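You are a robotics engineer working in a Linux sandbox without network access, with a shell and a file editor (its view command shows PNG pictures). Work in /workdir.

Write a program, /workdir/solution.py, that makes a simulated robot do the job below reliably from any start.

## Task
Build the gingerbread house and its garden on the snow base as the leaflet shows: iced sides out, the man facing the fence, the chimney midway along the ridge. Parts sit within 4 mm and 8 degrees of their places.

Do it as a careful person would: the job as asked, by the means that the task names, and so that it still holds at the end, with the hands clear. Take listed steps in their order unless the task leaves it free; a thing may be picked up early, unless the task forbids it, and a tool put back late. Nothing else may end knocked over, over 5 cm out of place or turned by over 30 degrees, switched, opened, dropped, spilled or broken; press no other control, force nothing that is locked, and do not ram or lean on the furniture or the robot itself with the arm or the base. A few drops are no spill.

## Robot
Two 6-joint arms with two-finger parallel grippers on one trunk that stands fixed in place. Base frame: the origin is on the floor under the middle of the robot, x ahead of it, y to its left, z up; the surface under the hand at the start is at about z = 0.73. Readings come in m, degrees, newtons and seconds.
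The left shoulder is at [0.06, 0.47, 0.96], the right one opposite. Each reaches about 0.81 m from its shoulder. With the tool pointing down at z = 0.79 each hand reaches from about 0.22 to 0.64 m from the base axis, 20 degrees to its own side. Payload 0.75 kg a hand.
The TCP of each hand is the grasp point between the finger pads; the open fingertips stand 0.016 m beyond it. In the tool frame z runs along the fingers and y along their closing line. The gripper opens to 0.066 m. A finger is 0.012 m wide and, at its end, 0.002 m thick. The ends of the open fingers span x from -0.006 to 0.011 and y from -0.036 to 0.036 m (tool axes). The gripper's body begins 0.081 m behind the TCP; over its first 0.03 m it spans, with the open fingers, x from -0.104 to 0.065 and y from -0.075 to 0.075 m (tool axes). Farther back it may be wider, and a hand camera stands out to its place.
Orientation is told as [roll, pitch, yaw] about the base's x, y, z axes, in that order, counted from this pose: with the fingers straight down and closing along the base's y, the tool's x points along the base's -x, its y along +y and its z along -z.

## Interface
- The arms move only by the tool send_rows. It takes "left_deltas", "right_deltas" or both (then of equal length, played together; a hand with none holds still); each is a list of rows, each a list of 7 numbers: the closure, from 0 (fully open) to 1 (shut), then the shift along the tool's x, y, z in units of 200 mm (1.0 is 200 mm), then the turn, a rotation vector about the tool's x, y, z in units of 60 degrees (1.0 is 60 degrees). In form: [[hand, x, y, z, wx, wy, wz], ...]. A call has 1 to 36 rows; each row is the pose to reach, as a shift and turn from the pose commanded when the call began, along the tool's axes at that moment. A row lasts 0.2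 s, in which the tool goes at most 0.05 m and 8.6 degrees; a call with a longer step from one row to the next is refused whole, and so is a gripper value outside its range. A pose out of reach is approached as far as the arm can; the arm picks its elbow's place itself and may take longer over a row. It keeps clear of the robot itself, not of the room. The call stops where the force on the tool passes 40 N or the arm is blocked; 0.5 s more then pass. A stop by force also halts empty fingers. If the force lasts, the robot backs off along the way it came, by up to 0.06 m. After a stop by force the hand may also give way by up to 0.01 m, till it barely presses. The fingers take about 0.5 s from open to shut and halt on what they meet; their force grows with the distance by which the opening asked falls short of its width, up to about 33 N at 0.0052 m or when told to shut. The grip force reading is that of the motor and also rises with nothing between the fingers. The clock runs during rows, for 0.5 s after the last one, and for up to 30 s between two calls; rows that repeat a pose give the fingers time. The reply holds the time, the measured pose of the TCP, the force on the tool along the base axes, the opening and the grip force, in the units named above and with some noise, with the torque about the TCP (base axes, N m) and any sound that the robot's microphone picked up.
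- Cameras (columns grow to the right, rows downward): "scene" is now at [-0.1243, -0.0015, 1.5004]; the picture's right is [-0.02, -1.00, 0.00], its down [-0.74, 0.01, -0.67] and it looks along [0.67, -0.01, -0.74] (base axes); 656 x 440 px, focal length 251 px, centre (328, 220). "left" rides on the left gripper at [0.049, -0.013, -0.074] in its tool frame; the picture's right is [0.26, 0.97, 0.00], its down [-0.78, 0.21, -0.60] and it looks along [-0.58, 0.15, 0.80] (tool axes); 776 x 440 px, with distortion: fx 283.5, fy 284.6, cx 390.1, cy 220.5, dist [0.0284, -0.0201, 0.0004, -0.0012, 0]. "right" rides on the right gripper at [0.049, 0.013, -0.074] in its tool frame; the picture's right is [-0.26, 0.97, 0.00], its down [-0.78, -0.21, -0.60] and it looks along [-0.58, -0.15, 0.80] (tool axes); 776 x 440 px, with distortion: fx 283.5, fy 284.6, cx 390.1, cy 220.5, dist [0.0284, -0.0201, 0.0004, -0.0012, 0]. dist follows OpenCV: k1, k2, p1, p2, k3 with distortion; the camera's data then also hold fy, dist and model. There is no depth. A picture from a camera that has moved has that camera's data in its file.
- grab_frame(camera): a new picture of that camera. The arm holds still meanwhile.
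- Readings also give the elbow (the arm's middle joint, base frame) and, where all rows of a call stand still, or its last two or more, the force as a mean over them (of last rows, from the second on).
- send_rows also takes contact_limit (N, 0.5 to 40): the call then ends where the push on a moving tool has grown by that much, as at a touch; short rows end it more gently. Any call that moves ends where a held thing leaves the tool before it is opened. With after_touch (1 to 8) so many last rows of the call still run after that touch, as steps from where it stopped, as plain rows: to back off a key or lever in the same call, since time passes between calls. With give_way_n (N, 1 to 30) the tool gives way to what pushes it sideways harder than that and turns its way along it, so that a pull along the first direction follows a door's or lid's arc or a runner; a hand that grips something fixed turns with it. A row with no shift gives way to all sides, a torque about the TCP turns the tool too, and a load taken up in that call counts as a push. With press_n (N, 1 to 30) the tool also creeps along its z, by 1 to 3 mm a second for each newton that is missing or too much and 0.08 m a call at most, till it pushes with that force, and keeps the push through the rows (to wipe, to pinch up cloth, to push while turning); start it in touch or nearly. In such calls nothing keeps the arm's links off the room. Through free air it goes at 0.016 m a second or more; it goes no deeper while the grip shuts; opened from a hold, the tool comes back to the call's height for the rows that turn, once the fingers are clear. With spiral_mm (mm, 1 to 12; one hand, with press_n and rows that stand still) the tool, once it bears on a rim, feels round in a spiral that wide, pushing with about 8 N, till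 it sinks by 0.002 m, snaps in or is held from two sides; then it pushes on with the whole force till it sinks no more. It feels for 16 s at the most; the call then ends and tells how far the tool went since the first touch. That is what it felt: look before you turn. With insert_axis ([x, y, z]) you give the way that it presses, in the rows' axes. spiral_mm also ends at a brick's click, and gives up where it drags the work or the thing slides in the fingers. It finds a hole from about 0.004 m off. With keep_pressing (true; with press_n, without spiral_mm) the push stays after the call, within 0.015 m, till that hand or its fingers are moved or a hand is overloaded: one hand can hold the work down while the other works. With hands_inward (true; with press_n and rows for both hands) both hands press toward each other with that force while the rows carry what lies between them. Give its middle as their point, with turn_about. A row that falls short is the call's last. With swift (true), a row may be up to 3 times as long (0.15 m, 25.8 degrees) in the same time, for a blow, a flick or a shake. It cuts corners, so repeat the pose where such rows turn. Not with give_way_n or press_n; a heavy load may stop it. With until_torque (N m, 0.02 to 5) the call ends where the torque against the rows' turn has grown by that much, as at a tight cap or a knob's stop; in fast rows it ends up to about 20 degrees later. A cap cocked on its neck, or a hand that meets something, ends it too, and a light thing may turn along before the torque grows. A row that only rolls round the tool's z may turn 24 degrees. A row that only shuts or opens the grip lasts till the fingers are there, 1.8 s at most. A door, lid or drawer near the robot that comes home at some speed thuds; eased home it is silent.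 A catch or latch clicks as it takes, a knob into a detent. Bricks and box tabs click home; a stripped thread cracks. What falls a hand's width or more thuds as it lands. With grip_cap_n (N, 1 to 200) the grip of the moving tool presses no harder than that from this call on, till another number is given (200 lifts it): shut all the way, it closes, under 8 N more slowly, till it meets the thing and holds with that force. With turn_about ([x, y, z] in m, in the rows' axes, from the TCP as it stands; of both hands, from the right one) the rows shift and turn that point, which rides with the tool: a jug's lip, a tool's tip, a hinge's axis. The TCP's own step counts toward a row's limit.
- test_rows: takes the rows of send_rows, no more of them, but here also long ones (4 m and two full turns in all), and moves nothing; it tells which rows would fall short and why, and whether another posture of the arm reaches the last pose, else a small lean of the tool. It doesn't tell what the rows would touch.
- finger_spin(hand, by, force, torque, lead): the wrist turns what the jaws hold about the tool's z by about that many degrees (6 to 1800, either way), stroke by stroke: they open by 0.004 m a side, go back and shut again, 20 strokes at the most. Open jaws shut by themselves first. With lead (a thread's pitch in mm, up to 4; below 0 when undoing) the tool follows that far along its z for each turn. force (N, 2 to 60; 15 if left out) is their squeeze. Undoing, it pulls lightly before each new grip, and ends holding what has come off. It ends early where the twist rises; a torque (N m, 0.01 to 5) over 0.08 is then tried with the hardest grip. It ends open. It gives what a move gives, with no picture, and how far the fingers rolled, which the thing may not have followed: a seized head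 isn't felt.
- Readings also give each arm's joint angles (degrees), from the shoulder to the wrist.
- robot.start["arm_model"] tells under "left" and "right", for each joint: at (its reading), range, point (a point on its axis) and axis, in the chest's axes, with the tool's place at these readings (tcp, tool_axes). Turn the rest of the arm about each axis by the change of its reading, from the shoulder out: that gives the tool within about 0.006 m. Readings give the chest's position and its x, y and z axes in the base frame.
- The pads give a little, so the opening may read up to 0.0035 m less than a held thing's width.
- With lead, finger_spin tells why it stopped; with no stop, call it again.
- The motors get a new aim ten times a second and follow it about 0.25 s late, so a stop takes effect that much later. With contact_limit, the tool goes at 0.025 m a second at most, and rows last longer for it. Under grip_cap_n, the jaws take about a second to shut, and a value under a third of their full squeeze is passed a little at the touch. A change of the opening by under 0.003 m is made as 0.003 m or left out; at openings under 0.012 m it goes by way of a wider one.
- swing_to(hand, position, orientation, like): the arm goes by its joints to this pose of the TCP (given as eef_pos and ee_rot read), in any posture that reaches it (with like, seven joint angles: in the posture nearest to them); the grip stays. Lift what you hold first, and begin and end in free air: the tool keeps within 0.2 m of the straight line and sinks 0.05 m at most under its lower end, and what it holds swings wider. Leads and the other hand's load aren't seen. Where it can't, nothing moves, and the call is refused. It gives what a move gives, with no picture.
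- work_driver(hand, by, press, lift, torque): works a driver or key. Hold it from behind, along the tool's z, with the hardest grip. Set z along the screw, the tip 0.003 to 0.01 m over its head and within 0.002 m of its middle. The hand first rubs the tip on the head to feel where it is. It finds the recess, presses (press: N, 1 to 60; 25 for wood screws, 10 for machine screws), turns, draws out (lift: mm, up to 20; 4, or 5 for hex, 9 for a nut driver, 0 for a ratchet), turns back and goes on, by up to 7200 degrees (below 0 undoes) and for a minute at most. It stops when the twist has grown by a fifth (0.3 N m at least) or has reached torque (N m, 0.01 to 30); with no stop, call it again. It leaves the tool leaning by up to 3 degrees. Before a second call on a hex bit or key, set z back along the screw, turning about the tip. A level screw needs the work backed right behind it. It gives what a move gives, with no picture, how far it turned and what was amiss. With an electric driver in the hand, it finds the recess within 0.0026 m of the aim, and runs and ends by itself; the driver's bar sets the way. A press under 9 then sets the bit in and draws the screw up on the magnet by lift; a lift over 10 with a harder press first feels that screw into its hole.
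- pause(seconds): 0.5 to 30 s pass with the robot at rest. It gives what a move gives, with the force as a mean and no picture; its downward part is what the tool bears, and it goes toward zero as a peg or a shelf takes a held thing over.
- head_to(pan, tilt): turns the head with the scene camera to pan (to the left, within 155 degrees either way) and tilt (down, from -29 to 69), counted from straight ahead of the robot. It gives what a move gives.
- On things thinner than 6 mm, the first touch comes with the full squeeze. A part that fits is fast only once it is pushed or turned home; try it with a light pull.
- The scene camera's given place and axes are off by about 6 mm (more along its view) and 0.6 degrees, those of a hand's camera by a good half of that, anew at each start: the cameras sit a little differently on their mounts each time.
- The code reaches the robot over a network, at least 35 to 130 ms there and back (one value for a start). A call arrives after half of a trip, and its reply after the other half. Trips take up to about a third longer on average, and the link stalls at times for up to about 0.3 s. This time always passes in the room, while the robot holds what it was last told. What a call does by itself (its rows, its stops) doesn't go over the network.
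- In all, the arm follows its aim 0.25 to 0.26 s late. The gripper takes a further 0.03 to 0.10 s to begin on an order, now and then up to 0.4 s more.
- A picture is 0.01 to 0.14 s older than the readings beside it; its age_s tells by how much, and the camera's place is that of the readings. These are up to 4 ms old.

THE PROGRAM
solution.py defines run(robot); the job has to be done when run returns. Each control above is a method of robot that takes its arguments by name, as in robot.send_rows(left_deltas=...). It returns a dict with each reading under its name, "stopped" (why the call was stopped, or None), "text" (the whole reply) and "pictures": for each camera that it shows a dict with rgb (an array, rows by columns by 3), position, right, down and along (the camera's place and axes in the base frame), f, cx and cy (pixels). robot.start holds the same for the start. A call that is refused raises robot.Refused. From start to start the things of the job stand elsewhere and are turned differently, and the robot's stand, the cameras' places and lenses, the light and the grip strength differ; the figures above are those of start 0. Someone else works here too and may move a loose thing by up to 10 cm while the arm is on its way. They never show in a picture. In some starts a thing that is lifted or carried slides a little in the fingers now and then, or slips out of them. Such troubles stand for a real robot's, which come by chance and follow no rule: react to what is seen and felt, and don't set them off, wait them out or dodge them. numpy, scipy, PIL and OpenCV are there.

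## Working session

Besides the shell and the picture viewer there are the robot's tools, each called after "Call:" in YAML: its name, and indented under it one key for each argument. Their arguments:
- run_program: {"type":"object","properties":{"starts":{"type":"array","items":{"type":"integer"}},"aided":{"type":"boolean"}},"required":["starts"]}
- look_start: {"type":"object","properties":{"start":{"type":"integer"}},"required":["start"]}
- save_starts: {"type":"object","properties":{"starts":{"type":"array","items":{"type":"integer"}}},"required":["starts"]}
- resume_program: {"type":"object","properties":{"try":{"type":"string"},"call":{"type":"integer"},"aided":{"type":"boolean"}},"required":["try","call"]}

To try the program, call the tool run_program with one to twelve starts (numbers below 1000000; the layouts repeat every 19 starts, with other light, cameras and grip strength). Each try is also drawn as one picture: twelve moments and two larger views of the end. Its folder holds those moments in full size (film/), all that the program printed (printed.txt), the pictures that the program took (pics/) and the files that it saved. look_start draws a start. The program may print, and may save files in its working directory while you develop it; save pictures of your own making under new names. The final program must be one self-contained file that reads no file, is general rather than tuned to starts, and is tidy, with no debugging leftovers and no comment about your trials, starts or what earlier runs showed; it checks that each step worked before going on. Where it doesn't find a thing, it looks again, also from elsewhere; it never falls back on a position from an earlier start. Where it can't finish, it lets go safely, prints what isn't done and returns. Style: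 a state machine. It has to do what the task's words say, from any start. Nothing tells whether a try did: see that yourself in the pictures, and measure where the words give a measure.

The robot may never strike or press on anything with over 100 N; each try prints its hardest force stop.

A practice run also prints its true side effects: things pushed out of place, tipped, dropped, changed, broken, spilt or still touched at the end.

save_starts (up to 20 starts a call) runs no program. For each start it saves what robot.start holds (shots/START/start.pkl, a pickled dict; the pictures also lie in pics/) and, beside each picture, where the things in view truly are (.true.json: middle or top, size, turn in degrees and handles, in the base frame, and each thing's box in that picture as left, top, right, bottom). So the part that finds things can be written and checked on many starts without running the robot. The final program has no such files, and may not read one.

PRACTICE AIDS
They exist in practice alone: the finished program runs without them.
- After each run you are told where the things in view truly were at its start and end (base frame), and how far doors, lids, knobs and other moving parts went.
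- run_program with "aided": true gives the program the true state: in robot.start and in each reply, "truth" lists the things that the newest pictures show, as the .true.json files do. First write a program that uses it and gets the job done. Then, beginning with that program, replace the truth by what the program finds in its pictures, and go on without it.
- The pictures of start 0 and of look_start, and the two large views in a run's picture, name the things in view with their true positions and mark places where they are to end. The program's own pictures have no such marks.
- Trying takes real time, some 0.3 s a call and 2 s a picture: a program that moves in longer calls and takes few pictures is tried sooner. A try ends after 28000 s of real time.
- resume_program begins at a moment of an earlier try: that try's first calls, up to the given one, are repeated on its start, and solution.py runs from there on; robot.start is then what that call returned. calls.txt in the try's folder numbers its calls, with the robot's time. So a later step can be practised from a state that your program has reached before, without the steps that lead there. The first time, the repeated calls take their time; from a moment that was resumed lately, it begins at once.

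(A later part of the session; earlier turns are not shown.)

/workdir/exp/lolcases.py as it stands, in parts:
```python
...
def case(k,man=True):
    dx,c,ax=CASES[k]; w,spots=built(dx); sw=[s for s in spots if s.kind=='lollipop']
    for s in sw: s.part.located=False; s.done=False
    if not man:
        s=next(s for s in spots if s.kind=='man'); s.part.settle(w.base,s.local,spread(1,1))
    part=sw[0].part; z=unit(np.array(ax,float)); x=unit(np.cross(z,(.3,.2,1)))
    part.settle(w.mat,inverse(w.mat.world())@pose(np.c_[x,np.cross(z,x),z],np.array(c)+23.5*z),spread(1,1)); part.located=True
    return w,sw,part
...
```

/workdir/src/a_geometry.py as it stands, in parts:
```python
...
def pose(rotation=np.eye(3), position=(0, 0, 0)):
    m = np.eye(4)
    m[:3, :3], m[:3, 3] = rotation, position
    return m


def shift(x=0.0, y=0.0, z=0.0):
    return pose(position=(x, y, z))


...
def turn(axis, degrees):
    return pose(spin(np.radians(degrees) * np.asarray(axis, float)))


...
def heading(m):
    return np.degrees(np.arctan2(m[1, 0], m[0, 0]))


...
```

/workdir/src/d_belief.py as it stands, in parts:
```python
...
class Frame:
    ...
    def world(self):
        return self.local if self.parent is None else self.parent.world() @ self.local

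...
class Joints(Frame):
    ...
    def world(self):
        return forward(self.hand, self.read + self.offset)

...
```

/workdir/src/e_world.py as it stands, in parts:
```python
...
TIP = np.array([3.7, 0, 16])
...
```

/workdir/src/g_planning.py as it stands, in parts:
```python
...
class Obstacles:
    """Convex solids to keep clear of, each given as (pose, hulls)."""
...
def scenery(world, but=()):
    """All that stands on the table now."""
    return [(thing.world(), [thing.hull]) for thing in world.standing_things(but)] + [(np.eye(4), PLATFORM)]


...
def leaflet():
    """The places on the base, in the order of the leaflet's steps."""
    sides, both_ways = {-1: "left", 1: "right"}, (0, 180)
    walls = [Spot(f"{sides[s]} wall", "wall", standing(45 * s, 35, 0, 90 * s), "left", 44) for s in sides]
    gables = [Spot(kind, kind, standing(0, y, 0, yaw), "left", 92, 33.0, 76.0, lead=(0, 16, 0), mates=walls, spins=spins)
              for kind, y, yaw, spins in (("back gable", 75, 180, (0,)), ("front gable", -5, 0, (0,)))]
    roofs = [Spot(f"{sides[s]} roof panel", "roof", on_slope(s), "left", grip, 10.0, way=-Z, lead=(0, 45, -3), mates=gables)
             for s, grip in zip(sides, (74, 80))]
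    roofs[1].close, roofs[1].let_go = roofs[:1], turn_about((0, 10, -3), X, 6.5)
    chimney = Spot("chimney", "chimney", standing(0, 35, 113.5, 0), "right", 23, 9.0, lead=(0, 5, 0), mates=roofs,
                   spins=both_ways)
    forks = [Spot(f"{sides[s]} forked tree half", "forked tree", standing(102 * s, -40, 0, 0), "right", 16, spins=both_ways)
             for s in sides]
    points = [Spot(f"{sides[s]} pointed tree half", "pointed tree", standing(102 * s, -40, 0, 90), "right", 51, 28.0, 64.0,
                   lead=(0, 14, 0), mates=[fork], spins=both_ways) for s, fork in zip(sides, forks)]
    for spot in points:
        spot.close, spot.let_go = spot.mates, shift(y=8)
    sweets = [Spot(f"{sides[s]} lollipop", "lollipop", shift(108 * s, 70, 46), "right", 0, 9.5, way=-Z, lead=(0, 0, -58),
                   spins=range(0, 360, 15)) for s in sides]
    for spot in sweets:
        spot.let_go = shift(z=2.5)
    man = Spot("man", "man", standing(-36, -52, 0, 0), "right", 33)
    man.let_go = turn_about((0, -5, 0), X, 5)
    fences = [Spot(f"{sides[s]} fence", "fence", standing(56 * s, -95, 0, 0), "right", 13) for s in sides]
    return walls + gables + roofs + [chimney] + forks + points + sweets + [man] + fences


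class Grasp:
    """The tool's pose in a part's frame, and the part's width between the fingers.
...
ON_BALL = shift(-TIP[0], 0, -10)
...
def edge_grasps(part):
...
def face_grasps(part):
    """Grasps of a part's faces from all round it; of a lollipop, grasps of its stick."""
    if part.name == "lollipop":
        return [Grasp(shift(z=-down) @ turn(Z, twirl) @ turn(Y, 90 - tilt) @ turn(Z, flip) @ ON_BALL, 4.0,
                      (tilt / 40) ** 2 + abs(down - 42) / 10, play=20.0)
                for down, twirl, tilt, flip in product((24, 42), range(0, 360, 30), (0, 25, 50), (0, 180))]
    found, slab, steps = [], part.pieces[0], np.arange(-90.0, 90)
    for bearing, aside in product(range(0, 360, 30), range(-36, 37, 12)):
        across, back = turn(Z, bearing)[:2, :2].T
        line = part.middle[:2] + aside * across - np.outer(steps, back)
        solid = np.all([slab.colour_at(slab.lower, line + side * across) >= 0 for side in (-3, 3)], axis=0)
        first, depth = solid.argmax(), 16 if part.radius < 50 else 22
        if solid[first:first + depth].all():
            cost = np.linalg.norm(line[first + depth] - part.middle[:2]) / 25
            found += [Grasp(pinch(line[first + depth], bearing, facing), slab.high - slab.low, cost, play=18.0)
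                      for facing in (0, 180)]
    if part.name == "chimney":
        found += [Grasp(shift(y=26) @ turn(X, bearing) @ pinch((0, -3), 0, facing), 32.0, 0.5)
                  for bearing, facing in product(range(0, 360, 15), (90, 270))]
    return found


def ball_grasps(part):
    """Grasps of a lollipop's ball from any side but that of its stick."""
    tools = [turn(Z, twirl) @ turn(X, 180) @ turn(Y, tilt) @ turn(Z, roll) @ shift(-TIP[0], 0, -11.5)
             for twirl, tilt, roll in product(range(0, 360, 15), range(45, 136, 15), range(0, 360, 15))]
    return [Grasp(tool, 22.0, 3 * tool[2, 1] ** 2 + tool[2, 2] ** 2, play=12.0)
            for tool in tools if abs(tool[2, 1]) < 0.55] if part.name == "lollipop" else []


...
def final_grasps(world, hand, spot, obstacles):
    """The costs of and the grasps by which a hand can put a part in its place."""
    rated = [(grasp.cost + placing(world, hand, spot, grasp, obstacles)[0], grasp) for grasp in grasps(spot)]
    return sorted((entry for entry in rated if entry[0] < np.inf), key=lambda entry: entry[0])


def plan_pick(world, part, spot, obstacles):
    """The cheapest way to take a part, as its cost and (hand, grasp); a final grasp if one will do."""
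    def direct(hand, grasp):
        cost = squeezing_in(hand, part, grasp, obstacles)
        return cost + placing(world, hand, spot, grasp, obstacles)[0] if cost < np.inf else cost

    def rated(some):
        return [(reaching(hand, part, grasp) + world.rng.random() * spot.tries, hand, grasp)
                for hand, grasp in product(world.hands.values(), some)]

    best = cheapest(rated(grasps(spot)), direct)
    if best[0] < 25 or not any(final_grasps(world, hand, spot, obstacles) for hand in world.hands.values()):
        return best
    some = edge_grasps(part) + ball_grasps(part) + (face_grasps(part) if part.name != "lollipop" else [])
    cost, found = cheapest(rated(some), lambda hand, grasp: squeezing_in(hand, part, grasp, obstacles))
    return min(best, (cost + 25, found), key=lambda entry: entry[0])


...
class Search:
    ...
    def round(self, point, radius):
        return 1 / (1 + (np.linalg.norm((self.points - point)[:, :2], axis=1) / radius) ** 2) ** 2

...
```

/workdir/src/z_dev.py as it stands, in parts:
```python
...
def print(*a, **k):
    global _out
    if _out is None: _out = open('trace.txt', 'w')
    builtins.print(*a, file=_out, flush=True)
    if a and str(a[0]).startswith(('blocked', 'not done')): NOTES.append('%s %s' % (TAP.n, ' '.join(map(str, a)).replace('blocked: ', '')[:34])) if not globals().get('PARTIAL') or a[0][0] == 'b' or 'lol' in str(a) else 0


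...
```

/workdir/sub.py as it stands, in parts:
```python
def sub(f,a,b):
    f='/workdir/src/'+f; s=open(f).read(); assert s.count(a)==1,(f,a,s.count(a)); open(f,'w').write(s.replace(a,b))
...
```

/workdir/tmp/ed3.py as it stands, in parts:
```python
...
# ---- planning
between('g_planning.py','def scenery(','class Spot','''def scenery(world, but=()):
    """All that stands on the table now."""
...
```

```bash
cd /workdir && cat src/e_world.py
```

```text
# ---------------------------------------------------------------- the kit and its leaflet

def standing(x, y, z, yaw):
    """A plate on edge; at a yaw of 0 its iced face looks along -y."""
    return shift(x, y, z) @ turn(Z, yaw) @ turn(X, 90)


def on_slope(side):
    return standing(0, 35, 118, 90 * side) @ turn(X, -45) @ shift(0, -92, 3)


SHAPES = {"wall": wall_shape(), "front gable": gable_shape(True), "back gable": gable_shape(False),
          "roof": roof_shape(), "chimney": chimney_shape(), "forked tree": tree_shape(True),
          "pointed tree": tree_shape(False), "lollipop": lollipop_shape(), "man": man_shape(),
          "fence": fence_shape()}

ONE_SIDED = ("wall", "front gable", "man", "fence")

# The racks stand on the mat, and the parts are packed into them like this.
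RACKS = {
    "plate rack": (shift(5, 300, 14), rack_shape(300, 150, [rectangle(x, 0, 8, 128) for x in range(-130, 131, 52)])),
    "garden rack": (shift(-11, -313, 14), rack_shape(250, 200, [rectangle(x, 0, 8, 180) for x in (-105, -40, 25)]
                                                  + [rectangle(90, 57, 8, 66)])),
    "block": (shift(145, -315.5, 30), [Slab(rectangle(0, 0, 24, 105), -30, 0, WHITE, flank=SHADE,
                                            holes=[disc(0, y, 2.7, 8) for y in (-32.5, 32.5)])])}
PACKING = [("wall", "plate rack", standing(-130, 0, -3, -90)), ("wall", "plate rack", standing(-78, 0, -3, -90)),
           ("roof", "plate rack", standing(-26, 0, -14, -90)), ("roof", "plate rack", standing(26, 0, -14, -90)),
           ("back gable", "plate rack", standing(78, 0, -14, -90)),
           ("front gable", "plate rack", standing(130, 0, -14, -90)),
           ("chimney", "garden rack", standing(95, -45, 0, -90)), ("man", "garden rack", standing(90, 57, -3, -90))]
for side in (-1, 1):
    PACKING += [("fence", "garden rack", standing(-105, 49 * side, -3, -90)),
                ("forked tree", "garden rack", standing(-40, 45 * side, -3, -90)),
                ("pointed tree", "garden rack", standing(25, 45 * side, -14, -90)),
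                ("lollipop", "block", shift(0, 32.5 * side, 28))]

TABLE_HEIGHT, MAT_SIZE, MAT_THICKNESS, BASE_THICKNESS = 730.0, (314, 842), 8.0, 16.0
FLEX = spread(1.0, 0.35)
TIP = np.array([3.7, 0, 16])


def lying(shifts, turns):
    """The spread of a thing that rests flat on a level top."""
    return spread((shifts, shifts, 0.2), (0.08, 0.08, turns))


# Ever wider allowances for a thing's having moved since it was last seen.
RESTING = (lying(0.3, 0.1), lying(6, 3), lying(30, 10))
STANDING = (spread(0.2, 0.3), spread(3, 5))
SLIDING = (spread((0.25, 0.1, 0.25), (0.25, 0.5, 0.12)), spread((2.5, 0.1, 2.5), (2.5, 5, 1.2)),
           spread((7, 0.1, 7), (3, 15, 1.5)))


def gripper(tool, opening):
    return [(tool, PALM)] + [(tool @ shift(y=side * opening / 2), FINGERS[side]) for side in (-1, 1)]


class Part(Thing):
    """A piece of the kit. A lollipop is loose in its block and rolls, so it is always looked for."""

    def __init__(self, belief, kind, rack, local):
        super().__init__(belief, kind, SHAPES[kind], rack, local, spread(0.8, 1.2))
        self.radius = np.linalg.norm(self.hull.corners - self.middle, axis=1).max()
        self.colour = RED if kind == "lollipop" else GREEN if "tree" in kind else BROWN
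        self.located, self.strayed, self.searches = kind != "lollipop", False, 0


class Hand:
    """The frames of one hand, from its joints to its camera."""

    def __init__(self, belief, name):
        self.name, self.opening, self.held, self.grasp = name, FULL_OPENING, None, None
        self.view, self.calibrations, self.squeeze = None, 0, 0.0
        self.joints = Joints(belief, name)
        self.tool = Frame(belief, self.joints, np.eye(4), FLEX)
        self.camera = Frame(belief, self.tool, camera_mount(name), spread((2, 2, 4.5), 0.25))

    def place_at(self, read):
        """Takes new joint readings; what was known of the arm's flex fades as it moves."""
        memory = np.exp(-np.linalg.norm(read - self.joints.read) / 1.5)
        self.joints.read = read
        self.tool.local = from_twist(to_twist(self.tool.local) * memory)
        self.joints.belief.loosen(self.tool, FLEX * (1 - memory ** 2), memory)

    def grips(self):
        return self.squeeze > 2.5 and self.opening > 1.5

    def solve(self, tool):
        """The joint readings at which the tool truly has this pose, or None."""
        q = backward(self.name, tool @ inverse(self.tool.local))
        return None if q is None else q - self.joints.offset

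    def tool_at(self, read):
        return forward(self.name, read + self.joints.offset) @ self.tool.local

    def body(self, tool=None, opening=None):
        """The solids of the gripper and the forearm: as they are now, or for a pose of the tool."""
        tool = self.tool.world() if tool is None else tool
        solids, q = gripper(tool, self.opening if opening is None else opening), backward(self.name, tool)
        if q is not None:
            _, points, axes = chain(self.name, q)
            solids.append((pose(np.c_[np.cross(axes[2], axes[3]), axes[2], axes[3]], points[3]), ARM))
        return solids


class World:
    """Everything on the table, and the looking that keeps its places up to date."""

    def __init__(self):
        self.belief, self.rng = Belief(), np.random.default_rng(0)
        self.hands = {name: Hand(self.belief, name) for name in HANDS}
        self.head = SimpleNamespace(view=None, camera=Frame(self.belief, None, np.eye(4), spread(6, 0.6)))
        top = TABLE_HEIGHT + MAT_THICKNESS
        mat = [Slab(rectangle(0, 0, *MAT_SIZE), -MAT_THICKNESS, 0, MAT, step=8)]
        self.mat = Thing(self.belief, "mat", mat, None, shift(470, 30, top), spread((70, 30, 3), (0.1, 0.1, 3)))
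        self.base = Thing(self.belief, "base", base_shape(), self.mat, shift(z=BASE_THICKNESS), lying(80, 30))
        self.base.located = False
        self.racks = {name: Thing(self.belief, name, pieces, self.mat, local, lying(3, 1))
                      for name, (local, pieces) in RACKS.items()}
        self.parts = [Part(self.belief, kind, self.racks[rack], local) for kind, rack, local in PACKING]
        self.things = [self.mat, self.base, *self.racks.values(), *self.parts]
        self.table, self.backdrop = (
            Thing(self.belief, name, [Slab(outline, -30, high, WOOD, step=80)], self.mat, np.eye(4), spread(0, 0))
            for name, outline, high in (("table", rectangle(0, 0, 900, 1500), -MAT_THICKNESS),
                                        ("backdrop", rectangle(MAT_SIZE[0] / 2 + 200, 0, 160, 1500), 260)))

    def other(self, hand):
        return next(other for other in self.hands.values() if other is not hand)

    def holder(self):
        return next((hand for hand in self.hands.values() if hand.held), None)

    def slacks(self, thing):
        if any(hand.held is thing for hand in self.hands.values()):
            return [about(inverse(thing.local) @ shift(*TIP), slack) for slack in SLIDING]
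        return STANDING if thing in self.parts else RESTING[:1] if thing is self.mat else RESTING

    def lose(self, part):
        part.settle(self.mat, inverse(self.mat.world()) @ part.world(), spread(5, 10))
        part.located, part.searches = False, 0

    def standing_things(self, but=()):
        return [thing for thing in self.things + [self.table, self.backdrop] if thing.located and thing not in but]

    def surroundings(self, camera, but=None):
        """All that a camera may see besides one thing, in the camera's frame."""
        solids = [(thing.world(), thing.pieces) for thing in self.standing_things([but, self.table, self.backdrop])]
        solids += [solid for hand in self.hands.values() for solid in hand.body()] + [(np.eye(4), PLATFORM)]
        into = inverse(camera.world())
        return [(into @ place, pieces) for place, pieces in solids]

    def heights(self, points):
        """The height of the topmost surface at some places on the table."""
        eye, loads = np.r_[points.mean(0), TABLE_HEIGHT + 1e5], [hand.held for hand in self.hands.values()]
        solids = [(shift(*-eye) @ thing.world(), thing.pieces) for thing in self.standing_things([self.backdrop, *loads])]
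        return np.maximum(eye[2] - 1e5 * cast(lifted(points - eye[:2], -1e5), solids)[0], TABLE_HEIGHT)

    def floor(self, near, reach=120):
        """A function that gives the height of the broad tops under points near a place."""
        grid = np.mgrid[-reach:reach + 1:2, -reach:reach + 1:2].reshape(2, -1).T + near[:2]
        heights = cv2.erode(self.heights(grid).reshape(reach + 1, -1), np.ones((5, 5)))

        def height(points):
            cells = np.clip((points[..., :2] - near[:2] + reach + 1) // 2, 0, reach).astype(int)
            return heights[cells[..., 0], cells[..., 1]]
        return height

    def match(self, sight, thing, slack=0.0):
        expected = inverse(sight.camera.world()) @ thing.world()
        prior = self.belief.doubt(sight.camera, thing) + slack
        return Match(sight.view, expected, prior, thing.pieces, self.surroundings(sight.camera, thing), self.rng)

    def observe(self, sights, thing, slacks=(0.0,)):
        """Refines a thing's place, and all that hangs on it; returns the evidence that it is there."""
        options = []
        for rank, slack in enumerate(slacks):
            matches = [self.match(sight, thing, slack) for sight in sights]
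            options.append((sum(match.evidence for match in matches) - 3 * rank, -rank, matches))
            if all(match.settled() for match in matches):
                break
        evidence, rank, matches = max(options)
        if evidence <= 0:
            return evidence
        self.belief.loosen(thing, slacks[-rank])
        total = 0.0
        for k in np.argsort([-match.evidence for match in matches]):
            match = self.match(sights[k], thing) if total else matches[k]
            total += match.evidence
            if match.evidence > 0:
                self.belief.absorb(sights[k].camera, thing, match.place, match.prior, match.covariance)
        return total

    def hunt(self, sights, thing, guesses, doubt):
        """Tries guesses of a thing's place on its parent, and observes it at the best of them."""
        before, options = thing.local, []
        for guess in guesses:
            thing.settle(thing.parent, guess, doubt)
            matches = [self.match(sight, thing) for sight in sights]
            match, sight = max(zip(matches, sights), key=lambda pair: pair[0].evidence)
            found = to_twist(inverse(thing.world()) @ sight.camera.world() @ match.place)
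            options.append((sum(match.evidence for match in matches), -len(options),
                            guess @ from_twist(doubt @ np.linalg.solve(match.prior, found))))
        thing.settle(thing.parent, max(options)[2] if max(options)[0] > 0 else before, doubt)
        return self.observe(sights, thing)

    def rethink_hold(self, hand):
        """Looks in both hands' pictures for the held part swung round the fingers, or turned over."""
        part = hand.held
        guesses = [turn_about(TIP, Y, angle) @ part.local for angle in (0, -25, 25, -50, 50)]
        guesses += [part.local @ turn_about(part.middle, axis, 180)
                    for axis in ((X, Y, Z) if part.name == "roof" else (Y,) if part.name in ONE_SIDED else ())]
        return self.hunt(list(self.hands.values()), part, guesses, about(part.middle, spread(3, 6)))

    def clues(self, sight):
        table = (inverse(sight.camera.world()) @ self.table.world(), self.table.pieces)
        return Clues(sight.view, sight.camera.world(), self.surroundings(sight.camera) + [table])

    def identify(self, part, clues, near):
        """Puts a part where it best explains some pictures near a point; returns the evidence."""
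        sketch, doubt = Sketch(part.pieces, part.middle, part.radius, part.colour), about(part.middle, spread(2.5, 4))
        guesses = sketch.guesses(clues, self.floor(near), near, self.rng)
        evidence = [sum(Match(clue.view, inverse(clue.camera) @ guess, doubt, part.pieces, clue.solids, self.rng).evidence
                        for clue in clues) for guess in guesses]
        part.settle(self.mat, inverse(self.mat.world()) @ guesses[np.argmax(evidence)], doubt)
        part.strayed = True
        return max(evidence)

    def calibrate(self, hand):
        """Finds how the camera sits on the hand from the finger tips in its picture."""
        prior = self.belief.doubt(hand.camera, hand.tool)
        tips = [FingerTip(side, hand.opening) for side in (-1, 1)]
        match = Match(hand.view, inverse(hand.camera.local), prior, tips, [], self.rng)
        if match.quality >= 0.6:
            self.belief.absorb(hand.camera, hand.tool, match.place, prior, match.covariance)
        return match.quality >= 0.6
```

```bash
cd /workdir && cat sub.py && cat > tmp/e.py <<'EOF'
from sub import *
sub('g_planning.py','''    if part.name == "lollipop":
        return [Grasp(shift(z=-down) @ turn(Z, twirl) @ turn(Y, 90 - tilt) @ turn(Z, flip) @ ON_BALL, 4.0,
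                      (tilt / 40) ** 2 + abs(down - 42) / 10, play=20.0)
                for down, twirl, tilt, flip in product((24, 42), range(0, 360, 30), (0, 25, 50), (0, 180))]
''','''    if part.name == "lollipop":
        return [Grasp(shift(z=-down) @ turn(Z, twirl) @ turn(Y, 90 - tilt) @ turn(Z, flip) @ ON_BALL, 4.0,
                      (tilt / 40) ** 2 + abs(down - 42) / 10, play=20.0)
                for down, twirl, tilt, flip in product((24, 42), range(0, 360, 30), (0, 25, 50), (0, 180))]
''')
sub('g_planning.py','''def ball_grasps(part):
    """Grasps of a lollipop's ball from any side but that of its stick."""
    tools = [turn(Z, twirl) @ turn(X, 180) @ turn(Y, tilt) @ turn(Z, roll) @ shift(-TIP[0], 0, -11.5)
             for twirl, tilt, roll in product(range(0, 360, 15), range(45, 136, 15), range(0, 360, 15))]
    return [Grasp(tool, 22.0, 3 * tool[2, 1] ** 2 + tool[2, 2] ** 2, play=12.0)
            for tool in tools if abs(tool[2, 1]) < 0.55] if part.name == "lollipop" else []
''','''def sweet_grasps(part):
    """Grasps of a lollipop that may be lying down: of its ball from above, or of its stick."""
    into, found = pose(part.world()[:3, :3].T), []
    for yaw, tilt, sway in product(range(0, 360, 10), range(-50, 51, 10), range(-20, 21, 10)):
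        tool = into @ turn(Z, yaw) @ turn(X, 180 + sway) @ turn(Y, tilt) @ shift(-TIP[0], 0, -11.5)
        if abs(tool[2, 1]) < 0.72 and tool[2, 2] < 0.75:
            cost = 4 * tool[2, 1] ** 2 + (tilt / 45) ** 2 + (sway / 15) ** 2
            found.append(Grasp(tool, 22.0, cost, play=12.0))
    upward = heading(pose(np.outer(into[:3, 2], X)))
    for down, sway, tilt, flip in product((24, 33, 42), range(-40, 41, 10), range(-50, 51, 10), (0, 180)):
        tool = shift(z=-down) @ turn(Z, upward + 180 + sway) @ turn(Y, 90 - tilt) @ turn(Z, flip) @ ON_BALL
        found.append(Grasp(tool, 4.0, 1 + (tilt / 45) ** 2 + (sway / 25) ** 2 + abs(down - 42) / 12))
    return found
''')
sub('g_planning.py','''    some = edge_grasps(part) + ball_grasps(part) + (face_grasps(part) if part.name != "lollipop" else [])
''','''    some = sweet_grasps(part) if part.name == "lollipop" else edge_grasps(part) + face_grasps(part)
''')
EOF
python3 tmp/e.py; grep -n "def heading" -A4 src/a_geometry.py; grep -n "def lollipop_shape" -A14 src/b_shapes.py; cat build.sh; ./build.sh >/dev/null; time python3 exp/lolcases.py
```

```text
def sub(f,a,b):
    f='/workdir/src/'+f; s=open(f).read(); assert s.count(a)==1,(f,a,s.count(a)); open(f,'w').write(s.replace(a,b))
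def between(f,a,b,new):
    f='/workdir/src/'+f; s=open(f).read(); i=s.index(a); j=s.index(b,i) if b else len(s); open(f,'w').write(s[:i]+new+s[j:])
76:def heading(m):
77-    return np.degrees(np.arctan2(m[1, 0], m[0, 0]))
78-
79-
80-def wrap(degrees):
297:def lollipop_shape():
298-    """Its origin is the middle of the ball and its stick runs along -z."""
299-    band = Slab(disc(0, 0, 11.5, 32), -3, 3, WHITE, marks=[(RED, disc(0, 0, 10.5, 32))], both_faces=True)
300-    return [Ball(10.85, RED), band, Slab(disc(0, 0, 2), -58, -10, STICK)]
301-
302-
303-def base_shape():
304-    outline = mirrored(arc(123, -97, 15, -90, 0, 6), arc(123, 97, 15, 0, 90, 6))
305-    holes, marks = [rectangle(-36, -52, 19.6, 8)], []
306-    for s in (-1, 1):
307-        holes += [rectangle(s * 45, 35, 8, 53.6), rectangle(s * 102, -40, 29.6, 8),
308-                  rectangle(s * 56, -95, 45.6, 8), disc(s * 108, 70, 2.7, 8)]
309-        marks += [(RED, disc(s * 108, 70, 8)), (WHITE, disc(s * 108, 70, 4))]
310-    marks += [(PINK, disc(2 * (-1) ** k, -22 - 19 * k, 7)) for k in range(5)]
311-    return [Slab(outline, -12, 0, WHITE, holes, marks, flank=SHADE, step=2.5),
#!/bin/sh
# build.sh [final] [extra file]
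cd /workdir
if [ "$1" = final ]; then cat src/[a-y]_*.py > solution.py; else cat src/[a-z]_*.py $1 > solution.py; fi
python3 -c "import solution"
0a | r 4 final tilt36 el51 room3.0 0s | r 4 final tilt36 el51 room3.0 0s
0b | r 41 w22 tilt51 el50 room1.1 1s | r 41 w22 tilt51 el50 room1.1 1s
1a | r 35 w22 tilt22 el39 room1.6 1s | r 35 w22 tilt22 el39 room1.6 1s
1b | - | -
3 | r 33 w4 tilt31 el46 room1.4 1s | r 32 w4 tilt30 el44 room3.2 1s
4 | r 48 w4 tilt36 el42 room-0.7 1s | r 42 w4 tilt30 el43 room0.4 1s
5 | r 28 w22 tilt20 el51 room5.0 1s | r 27 w22 tilt30 el58 room4.5 1s
6 | r 29 w22 tilt30 el51 room4.1 1s | r 28 w22 tilt30 el53 room4.5 1s
9a | r 4 final tilt6 el48 room2.7 0s | r 4 final tilt6 el48 room2.7 0s
9b | r 28 w22 tilt40 el55 room4.2 1s | r 28 w22 tilt31 el52 room5.7 1s
10 | r 31 w22 tilt22 el52 room2.0 1s | r 31 w22 tilt22 el52 room2.0 1s
11a | r 30 w22 tilt10 el58 room1.8 1s | r 5 final tilt16 el73 room3.5 0s
11b | r 30 w22 tilt40 el50 room4.2 1s | r 30 w22 tilt40 el56 room4.2 1s
12 | r 31 w22 tilt30 el46 room4.5 1s | r 30 w22 tilt40 el59 room4.2 1s
14 | r 30 w22 tilt14 el52 room2.4 1s | r 30 w22 tilt14 el52 room2.4 1s
15a | r 30 w22 tilt20 el71 room3.4 2s | r 30 w22 tilt20 el71 room3.4 2s
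15b | r 29 w22 tilt10 el83 room1.5 2s | r 29 w22 tilt10 el83 room1.5 2s
16 | l 37 w22 tilt50 el52 room2.4 1s | l 37 w22 tilt50 el52 room2.4 1s
17a | r 26 w22 tilt20 el60 room5.0 1s | r 26 w22 tilt20 el60 room5.0 1s
17b | r 28 w22 tilt0 el52 room6.5 1s | r 28 w22 tilt0 el52 room6.5 1s
real	0m38.753s
user	0m38.865s
sys	0m0.088s
```

```bash
cd /workdir && cat > tmp/e.py <<'EOF'
from sub import *
sub('g_planning.py','''        found.append(Grasp(tool, 4.0, 1 + (tilt / 45) ** 2 + (sway / 25) ** 2 + abs(down - 42) / 12))
''','''        cost = 1 + (tilt / 45) ** 2 + (sway / 25) ** 2 + abs(down - 42) / 12
        found.append(Grasp(tool, 4.0, cost))
        if abs(sway) < 20:
            rise = np.sin(np.radians(np.abs([tilt, sway])))
            lift = 6 * np.cos(np.radians(tilt)) + 5.2 * rise[0] + 9 * rise[1] - 2.5
            found.append(Grasp(shift(*into[:3, 2] * lift) @ tool, 4.0, cost + 4, play=12.0, sink=2.0))
''')
EOF
python3 tmp/e.py; ./build.sh >/dev/null; time python3 exp/lolcases.py 1a 1b 4 3 0b 17a 17b 11b 15b; grep -n "FINGERS = " -B12 -A12 src/b_shapes.py | head -60
```

```text
1a | r 35 w22 tilt22 el39 room1.6 1s | r 35 w22 tilt22 el39 room1.6 1s
1b | - | r 40 w4 tilt40 el62 room0.5 1s
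4 | r 48 w4 tilt36 el42 room-0.7 1s | r 42 w4 tilt30 el43 room0.4 1s
3 | r 33 w4 tilt31 el46 room1.4 1s | r 32 w4 tilt30 el44 room3.2 1s
0b | r 41 w22 tilt51 el50 room1.1 1s | r 41 w22 tilt51 el50 room1.1 1s
17a | r 26 w22 tilt20 el60 room5.0 1s | r 26 w22 tilt20 el60 room5.0 1s
17b | r 28 w22 tilt0 el52 room6.5 1s | r 28 w22 tilt0 el52 room6.5 1s
11b | r 30 w22 tilt40 el50 room4.2 1s | r 30 w22 tilt40 el56 room4.2 1s
15b | r 29 w22 tilt10 el83 room1.5 2s | r 29 w22 tilt10 el83 room1.5 2s
196-        near = np.array([8.86, side * (opening / 2 + 0.2), 16])
197-        far = np.array([-1.51, side * (opening / 2 + 0.07), 16])
198-        outer, inner = np.array([0.187, side * 0.469, -1]), np.array([-0.334, side * 0.085, -1])
199-        super().__init__([near, far, near + 50 * outer, far + 50 * inner, near + (9, side * 4.3, -50)])
200-        runs = ((near, outer, range(3, 25)), (far, inner, range(2, 36)), (near, (far - near) / 10, range(2, 9)))
201-        self.points = np.array([start + k * way for start, way, steps in runs for k in steps])
202-        self.tangents = np.array([way for _, way, steps in runs for _ in steps])
203-
204-    def edges(self, eye):
205-        return self.points, self.tangents
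206-
207-
208:FINGERS = {side: finger(side) for side in (-1, 1)}
209-PALM = [block((-22, 20), (-76, 76), (-105, -76)), block((-38, 30), (-30, 30), (-140, -80)),
210-        block((20, 68), (-36, 36), (-105, -68)), block((-120, -38), (-25, 25), (-142, -88)),
211-        block((-36, 36), (-36, 36), (-235, -140))]
212-ARM = [block((-32, 32), (-32, 32), (-200, 20)), block((-28, 28), (-54, 54), (-330, -190))]
213-PLATFORM = [block((-100, 180), (-600, 600), (700, 836))]
214-
215-# A plate's x runs across it, its y up and its z out of the iced face.
216-
217-
218-def plate(outline, colour=BROWN, **details):
219-    return [Slab(outline, -3, 3, colour, **details)]
220-
real	0m19.461s
user	0m19.611s
sys	0m0.048s
```

```bash
cd /workdir && ls; ls tmp | head -50; cat exp/x_lol.py; cat src/z_dev.py | head -120
```

```text
build.sh
crop.py
dev.py
dump.py
exp
mont.py
old
pics
res.py
runs
shots
show.py
solution.py
src
start0
sub.py
tmp
tr.py
COs.pkl
a.png
all.png
b.png
cams.pkl
d0
d50
dry0.py
dry50.py
e.py
e0.png
e1.png
e10.png
e11.png
e12.png
e13.png
e14.png
e15.png
e16.png
e17.png
e18.png
e19.png
e2.png
e3.png
e4.png
e5.png
e6.png
e7.png
e8.png
e9.png
ed1.py
ed2.py
ed3.py
ed4.py
ed5.py
k1.pkl
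log.pkl
m.png
m1.png
m2.png
o-100.txt
o-50.txt
o0.txt
o50.txt
q.py
t.py
trace.txt
x.py
def dev_setup(b):
    for s in b.spots:
        if s.kind != 'lollipop': s.tries = TRIES
    left = [30]
    def review(b):
        if not left[0]: return b.finish
        left[0] -= 1
        b.attempts.clear()
        for s in b.spots:
            if s.kind == 'lollipop': s.done, s.tries = False, 0
        return b.choose
    Builder.review = review
    count = [0]
    def balance(b):
        count[0] += 1; mode = count[0] % 2; hand = b.hand
        print('LODGE')
        if mode:
            b.rig.grip(hand, 3.6, grip_cap_n=3); print('      soft', hand.opening, hand.squeeze)
        hand.held = None
        b.rig.nudge(hand, b.part.local[:3, 3], b.seat()[:3, 3], [Z])
        hand.held = b.part
        return b.release
    Builder.balance = balance
MAX_CALLS = 620
PARTIAL = True
# ================================================================ development recorder
import pickle, time, traceback, sys, builtins, io, zlib, base64
np.set_printoptions(precision=1, suppress=True, linewidth=200)
LOG = dict(calls=[], obs=[], states=[], snaps={})
TRUTH = {}
NOTES = []
_T0 = time.time()
_out = None


def print(*a, **k):
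    global _out
    if _out is None: _out = open('trace.txt', 'w')
    builtins.print(*a, file=_out, flush=True)
    if a and str(a[0]).startswith(('blocked', 'not done')): NOTES.append('%s %s' % (TAP.n, ' '.join(map(str, a)).replace('blocked: ', '')[:34])) if not globals().get('PARTIAL') or a[0][0] == 'b' or 'lol' in str(a) else 0


class Tap:
    def __init__(s, robot):
        s.robot, s.start, s.Refused, s.n, s.t = robot, robot.start, robot.Refused, 0, 0
        LOG['start'] = s.strip(robot.start)

    def strip(s, r):
        r = dict(r)
        if r.get('pictures'): r['pictures'] = {c: {k: v for k, v in p.items() if k != 'rgb'} for c, p in r['pictures'].items()}
        return r

    def __getattr__(s, name):
        if name.startswith('__'): raise AttributeError(name)
        def f(**kw):
            r = getattr(s.robot, name)(**kw); s.n += 1; s.t = r.get('t', s.t)
            LOG['calls'].append((name, kw, s.strip(r)))
            if name == 'grab_frame': LAST[kw['camera']] = s.n
            if r.get('truth'): TRUTH['now'] = r['truth']; TRUTH['n'] = s.n
            if r.get('stopped'): print('   STOP', s.n, r['stopped'])
            for l in r.get('text', '').split('\n'):
                if 'heard' in l: print('   TEXT', s.n, l); NOTES.append('%d %s' % (s.n, l[7:22]))
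            return r
        return f


LAST = {}
def _brief(M): return np.r_[M[:3, 3], np.degrees(to_twist(M)[3:])]
def _who(sight): return getattr(sight, 'name', 'scene')


def _true_error(spot, truth):
    """True offset of the part nearest to a spot, in the base's frame: x y z, yaw, tilt."""
    b = [t for t in truth if t['name'] == 'snow base']
    if not b: return None
    B = shift(*np.array(b[0]['centre']) * 1000 + (0, 0, 8)) @ turn(Z, b[0]['yaw'])
    key = {'wall': 'side wall', 'man': 'gingerbread man'}.get(spot.kind, spot.kind)
    pts = np.vstack([p.cloud(5.0) for p in SHAPES[spot.kind]]); want = carry(spot.local, (pts.min(0) + pts.max(0)) / 2)
    c = [(np.linalg.norm(d), d, t) for t in truth if key in t['name'] for d in [carry(inverse(B), np.array(t['centre']) * 1000) - want]]
    if not c: return None
    n, d, t = min(c, key=lambda e: e[0])
    if spot.kind == 'lollipop' and n > 190: return None
    return np.r_[d, wrap(2 * (t['yaw'] - b[0]['yaw'] - heading(spot.local))) / 2 * (spot.kind != 'lollipop'), t['tilt']]


def _wrap_observe():
    old_match, old, old_hunt, old_id = World.match, World.observe, World.hunt, World.identify
    seen = {}
    def match(self, sight, thing, slack=0.0):
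        m = old_match(self, sight, thing, slack); seen.setdefault(_who(sight), []).append(m); return m
    def observe(self, sights, thing, *a, **k):
        seen.clear()
        before = [inverse(s.camera.world()) @ thing.world() for s in sights]
        e = old(self, sights, thing, *a, **k); text = ''
        for s, b in zip(sights, before):
            now = inverse(s.camera.world()) @ thing.world(); ms = seen.get(_who(s))
            if not ms: continue
            m = min(ms[::-1], key=lambda m: gap(m.place, now)[0] + gap(m.place, now)[1] - m.evidence / 10)
            if m.expected_support < 1: continue
            d = _brief(inverse(b @ shift(*thing.middle)) @ m.place @ shift(*thing.middle))
            text += ' | #%d%s e%.0f q%.2f s%.0f z%.1f d%.1f/%.1f' % (LAST.get(_who(s), 0), _who(s)[0], m.evidence, m.quality, m.expected_support, m.surprise, np.linalg.norm(d[:3]), np.linalg.norm(d[3:]))
            px = m.outline.project(m.place)[0] if len(m.outline.points) else np.zeros((0, 2))
            LOG['obs'].append(dict(n=LAST.get(_who(s), 0), name=thing.name, px=px.astype(np.float16), fit=getattr(m, 'fitting', None), place=m.place, before=b, ok=e > 0 and m.evidence > 0))
        if text: print('      %s %s%s' % (thing.name, 'ok' if e > 0 else 'NO', text))
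        return e
    def identify(self, part, clues, near):
        e = old_id(self, part, clues, near); print('    identify', part.name, 'near', near, 'e%.0f' % e, part.centre(), part.world()[:3, 2] * 10, _truth_of(part)); return e
    World.match, World.observe, World.identify = match, observe, identify


def _truth_of(part):
    key = {'wall': 'side wall', 'man': 'gingerbread man'}.get(part.name, part.name)
    c = [(np.linalg.norm(np.array(t['centre']) * 1000 - part.centre()), k, t) for k, t in enumerate(TRUTH.get('now', [])) if key in t['name']]
    return 'true %s %s %s' % (np.array(min(c)[2]['centre']) * 1000, min(c)[2]['yaw'], min(c)[2]['tilt']) if c else ''


def _statics(world):
    out = {}
    for k, t in enumerate(world.things + [world.table, world.backdrop]): out['p%d' % k] = t.pieces; out['h%d' % k] = t.hull
    return out


def _snapshot(b):
    ids = {id(v): k for k, v in _statics(b.world).items()}
    for s in (*b.world.hands.values(), b.world.head):
        if s.view is not None: ids[id(s.view)] = 'v' + _who(s)
    class P(pickle.Pickler):
        def persistent_id(s, o): return 'c:' + o.__name__ if isinstance(o, type) and o.__module__ == World.__module__ and o.__name__ in globals() else 'none' if isinstance(o, Clues) else 'robot' if o is b.rig.robot else ids.get(id(o))
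    f = io.BytesIO(); P(f).dump((b.__dict__, dict(LAST))); return zlib.compress(f.getvalue())


def restore(data, robot, view=lambda who, n: None):
    table = dict(_statics(World()), robot=robot, none=None)
    class U(pickle.Unpickler):
        def persistent_load(s, k): return globals()[k[2:]] if k[:2] == 'c:' else table.get(k)
    b = Builder.__new__(Builder); b.__dict__, last = U(io.BytesIO(zlib.decompress(data))).load()
    for s in (*b.world.hands.values(), b.world.head): s.view = view(_who(s), last.get(_who(s)))
    return b


def _wrap_state(name):
    old = getattr(Builder, name)
    def state(self, *a):
        print('%s [%s] call %d t=%.0f real=%.0f cpu=%.0f' % (name.upper(), self.spot and self.spot.name, TAP.n, TAP.t, time.time() - _T0, time.process_time()))
        LOG['states'].append((name, self.spot and self.spot.name, TAP.n))
```

```bash
cd /workdir; sed -n 120,193p src/z_dev.py; ls pics | head
```

```text
        LOG['states'].append((name, self.spot and self.spot.name, TAP.n))
        if name in ('choose', 'steer', 'back_off', 'examine', 'scan', 'inspect', 'post') and not globals().get('DRY'): LOG['snaps'].setdefault((TAP.n, name), _snapshot(self))
        if name in ('note_drop', 'hand_over', 'set_down', 'press') or name == 'survey' and TAP.n: NOTES.append('%d %s %s' % (TAP.n, name[:4], self.part and self.part.name[:5]))
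        r = old(self, *a)
        if r and r.__name__ == 'approach': print('    grasp', self.hand.name, _brief(self.grasp.tool), round(self.grasp.cost, 1), 'final' * self.grasp.final, self.part.centre())
        if name in ('grip', 'post', 'align', 'insert') and self.hand.held: print('    held', _brief(inverse(self.hand.grasp.tool @ shift(*TIP)) @ inverse(self.part.local) @ shift(*TIP)), round(self.hand.opening, 1))
        if name == 'inspect' and self.part.parent is self.world.base:
            mine = carry(self.part.local, self.part.middle) - carry(self.spot.nearest(self.part.local), self.part.middle)
            print('    RESULT', self.spot.name, self.spot.done, 'jams', self.jams, np.array(self.spot.error(self.part, self.world.base)), mine, 'true', _true_error(self.spot, TRUTH.get('now', [])))
            if not self.spot.done or self.jams > 2: NOTES.append('%d %s j%d%s' % (TAP.n, self.spot.name[:10], self.jams, '' if self.spot.done else ' BAD'))
        if name == 'review': print('    errors', [(s.name[:9], *np.round(s.error(s.part, self.world.base), 1).tolist()) for s in self.spots if s.part])
        if name in ('take_bearings', 'slide_base'): print('    base', _brief(self.world.base.world()), [(t['centre'], t['yaw']) for t in TRUTH.get('now', []) if 'base' in t['name']][:1])
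        if TAP.n > globals().get('MAX_CALLS', 1600): return None
        return r
    state.__name__ = name
    setattr(Builder, name, state)


def _wrap_short():
    old = Builder.short_of_seat
    def short(self):
        r = old(self); seat = self.seat() @ shift(*self.spot.lead)
        print('      seat #%d' % TAP.n, _brief(inverse(seat) @ self.part.world() @ shift(*self.spot.lead)), LOG['calls'][-1][2].get(self.hand.name + '_contact_force', ''))
        return r
    Builder.short_of_seat = short
    old_nudge = Rig.nudge
    def nudge(self, hand, point, goal, way, *more):
        n = TAP.n
        def miss():
            d = carry(hand.tool.world(), point) - goal; u = np.linalg.svd(np.array(way))[2][len(way):]; return u @ d
        a = miss(); old_nudge(self, hand, point, goal, way, *more); print('      nudge #%d' % TAP.n, TAP.n - n, a, miss())
    Rig.nudge = nudge
    old_let = Builder.let_go
    def let_go(self, hand, opening):
        if self.part.name == 'lollipop' and self.part.parent is self.world.base:
            B = inverse(self.world.base.world() @ self.spot.local); L = B @ hand.tool.world() @ HELD[0]; old_grip = self.rig.grip
            def grip(h, opening, **k):
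                del self.rig.grip; old_grip(h, opening, **k); M = B @ hand.tool.world() @ HELD[0]
                print('      snug ball', L[:3, 3], 'tip', carry(L, (0, 0, -58))[:2], 'hop', (M - L)[:3, 3], 'y', (B @ hand.tool.world())[:2, 1])
            self.rig.grip = grip
        old_let(self, hand, opening)
    Builder.let_go = let_go
    old_release = Builder.release
    def release(self):
        HELD[:] = [self.part.local]; return old_release(self)
    Builder.release = release


HELD = []
def run(robot):
    global TAP
    TAP = Tap(robot); _wrap_observe(); _wrap_short()
    src = Builder.__dict__
    names = list(src)
    for name in names[names.index('survey'):]:
        if callable(src[name]) and not name.startswith('_'): _wrap_state(name)
    if 'RESUME' in globals():
        b = restore(base64.b64decode(RESUME[0]), TAP); first = getattr(b, RESUME[1])
        for h in b.world.hands.values(): b.rig.look(h)
    else:
        b = Builder(TAP); first = b.survey
    try:
        b.run(globals().get('dev_setup', lambda b: None)(b) or first)
    except Exception:
        print(traceback.format_exc()); NOTES.append(traceback.format_exc()[-300:])
    finally:
        try:
            TAP.grab_frame(camera='scene')
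            errs = {s.name: _true_error(s, TRUTH.get('now', [])) for s in b.spots}
            for k, e in errs.items(): print('FINAL', k, e)
            bad = [k[:10] for k, e in errs.items() if e is not None and np.linalg.norm(e[:3]) < 60 and (np.linalg.norm(e[:3]) > 4 or abs(e[3]) > 8 or abs(e[4] - 45 * ('roof' in k)) > 8)]
        except Exception: bad = ['?']
        pickle.dump(LOG, open('log.pkl', 'wb'))
        builtins.print('NOTES', '; '.join(NOTES)[-700:]); builtins.print('OFF', bad, 'calls', TAP.n, 't', TAP.t, 'real %.0f cpu %.0f' % (time.time() - _T0, time.process_time()))
```

```bash
cd /workdir && cat > tmp/e.py <<'EOF'
from sub import *
sub('g_planning.py','points + sweets + [man] + fences','points + [man] + sweets + fences')
EOF
python3 tmp/e.py; ./build.sh; cat > tmp/t.py <<'EOF'
from exp.lolcases import *
for k in ('0a','1b'):
  for man in (True,False):
    w,sw,part=case(k,man)
    for s in sw:
        obs=Obstacles(scenery(w,[part]))
        print(k,man,s.name,[(h.name,[round(c,1) for c,g in final_grasps(w,h,s,obs)[:60:12]]) for h in w.hands.values()])
EOF
python3 tmp/t.py; cp -r src old/src_034
```

```text
0a True left lollipop [('left', [np.float64(0.0), np.float64(0.0), np.float64(0.1), np.float64(0.1), np.float64(0.4)]), ('right', [np.float64(0.8), np.float64(0.8), np.float64(2.2), np.float64(2.2), np.float64(2.4)])]
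0a True right lollipop [('left', []), ('right', [np.float64(0.8), np.float64(0.8), np.float64(2.0), np.float64(2.0), np.float64(2.3)])]
0a False left lollipop [('left', [np.float64(0.0), np.float64(0.0), np.float64(0.1), np.float64(0.1), np.float64(0.4)]), ('right', [np.float64(0.8), np.float64(0.8), np.float64(2.2), np.float64(2.2), np.float64(2.4)])]
0a False right lollipop [('left', []), ('right', [np.float64(0.8), np.float64(0.8), np.float64(2.0), np.float64(2.0), np.float64(2.3)])]
1b True left lollipop [('left', [np.float64(0.0), np.float64(0.0), np.float64(0.1), np.float64(0.1), np.float64(0.4)]), ('right', [np.float64(2.3), np.float64(2.3), np.float64(2.4), np.float64(2.4), np.float64(2.7)])]
1b True right lollipop [('left', []), ('right', [np.float64(2.1), np.float64(2.1), np.float64(4.1), np.float64(4.1), np.float64(4.4)])]
1b False left lollipop [('left', [np.float64(0.0), np.float64(0.0), np.float64(0.1), np.float64(0.1), np.float64(0.4)]), ('right', [np.float64(2.3), np.float64(2.3), np.float64(2.4), np.float64(2.4), np.float64(2.7)])]
1b False right lollipop [('left', []), ('right', [np.float64(2.1), np.float64(2.1), np.float64(4.1), np.float64(4.1), np.float64(4.4)])]
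```

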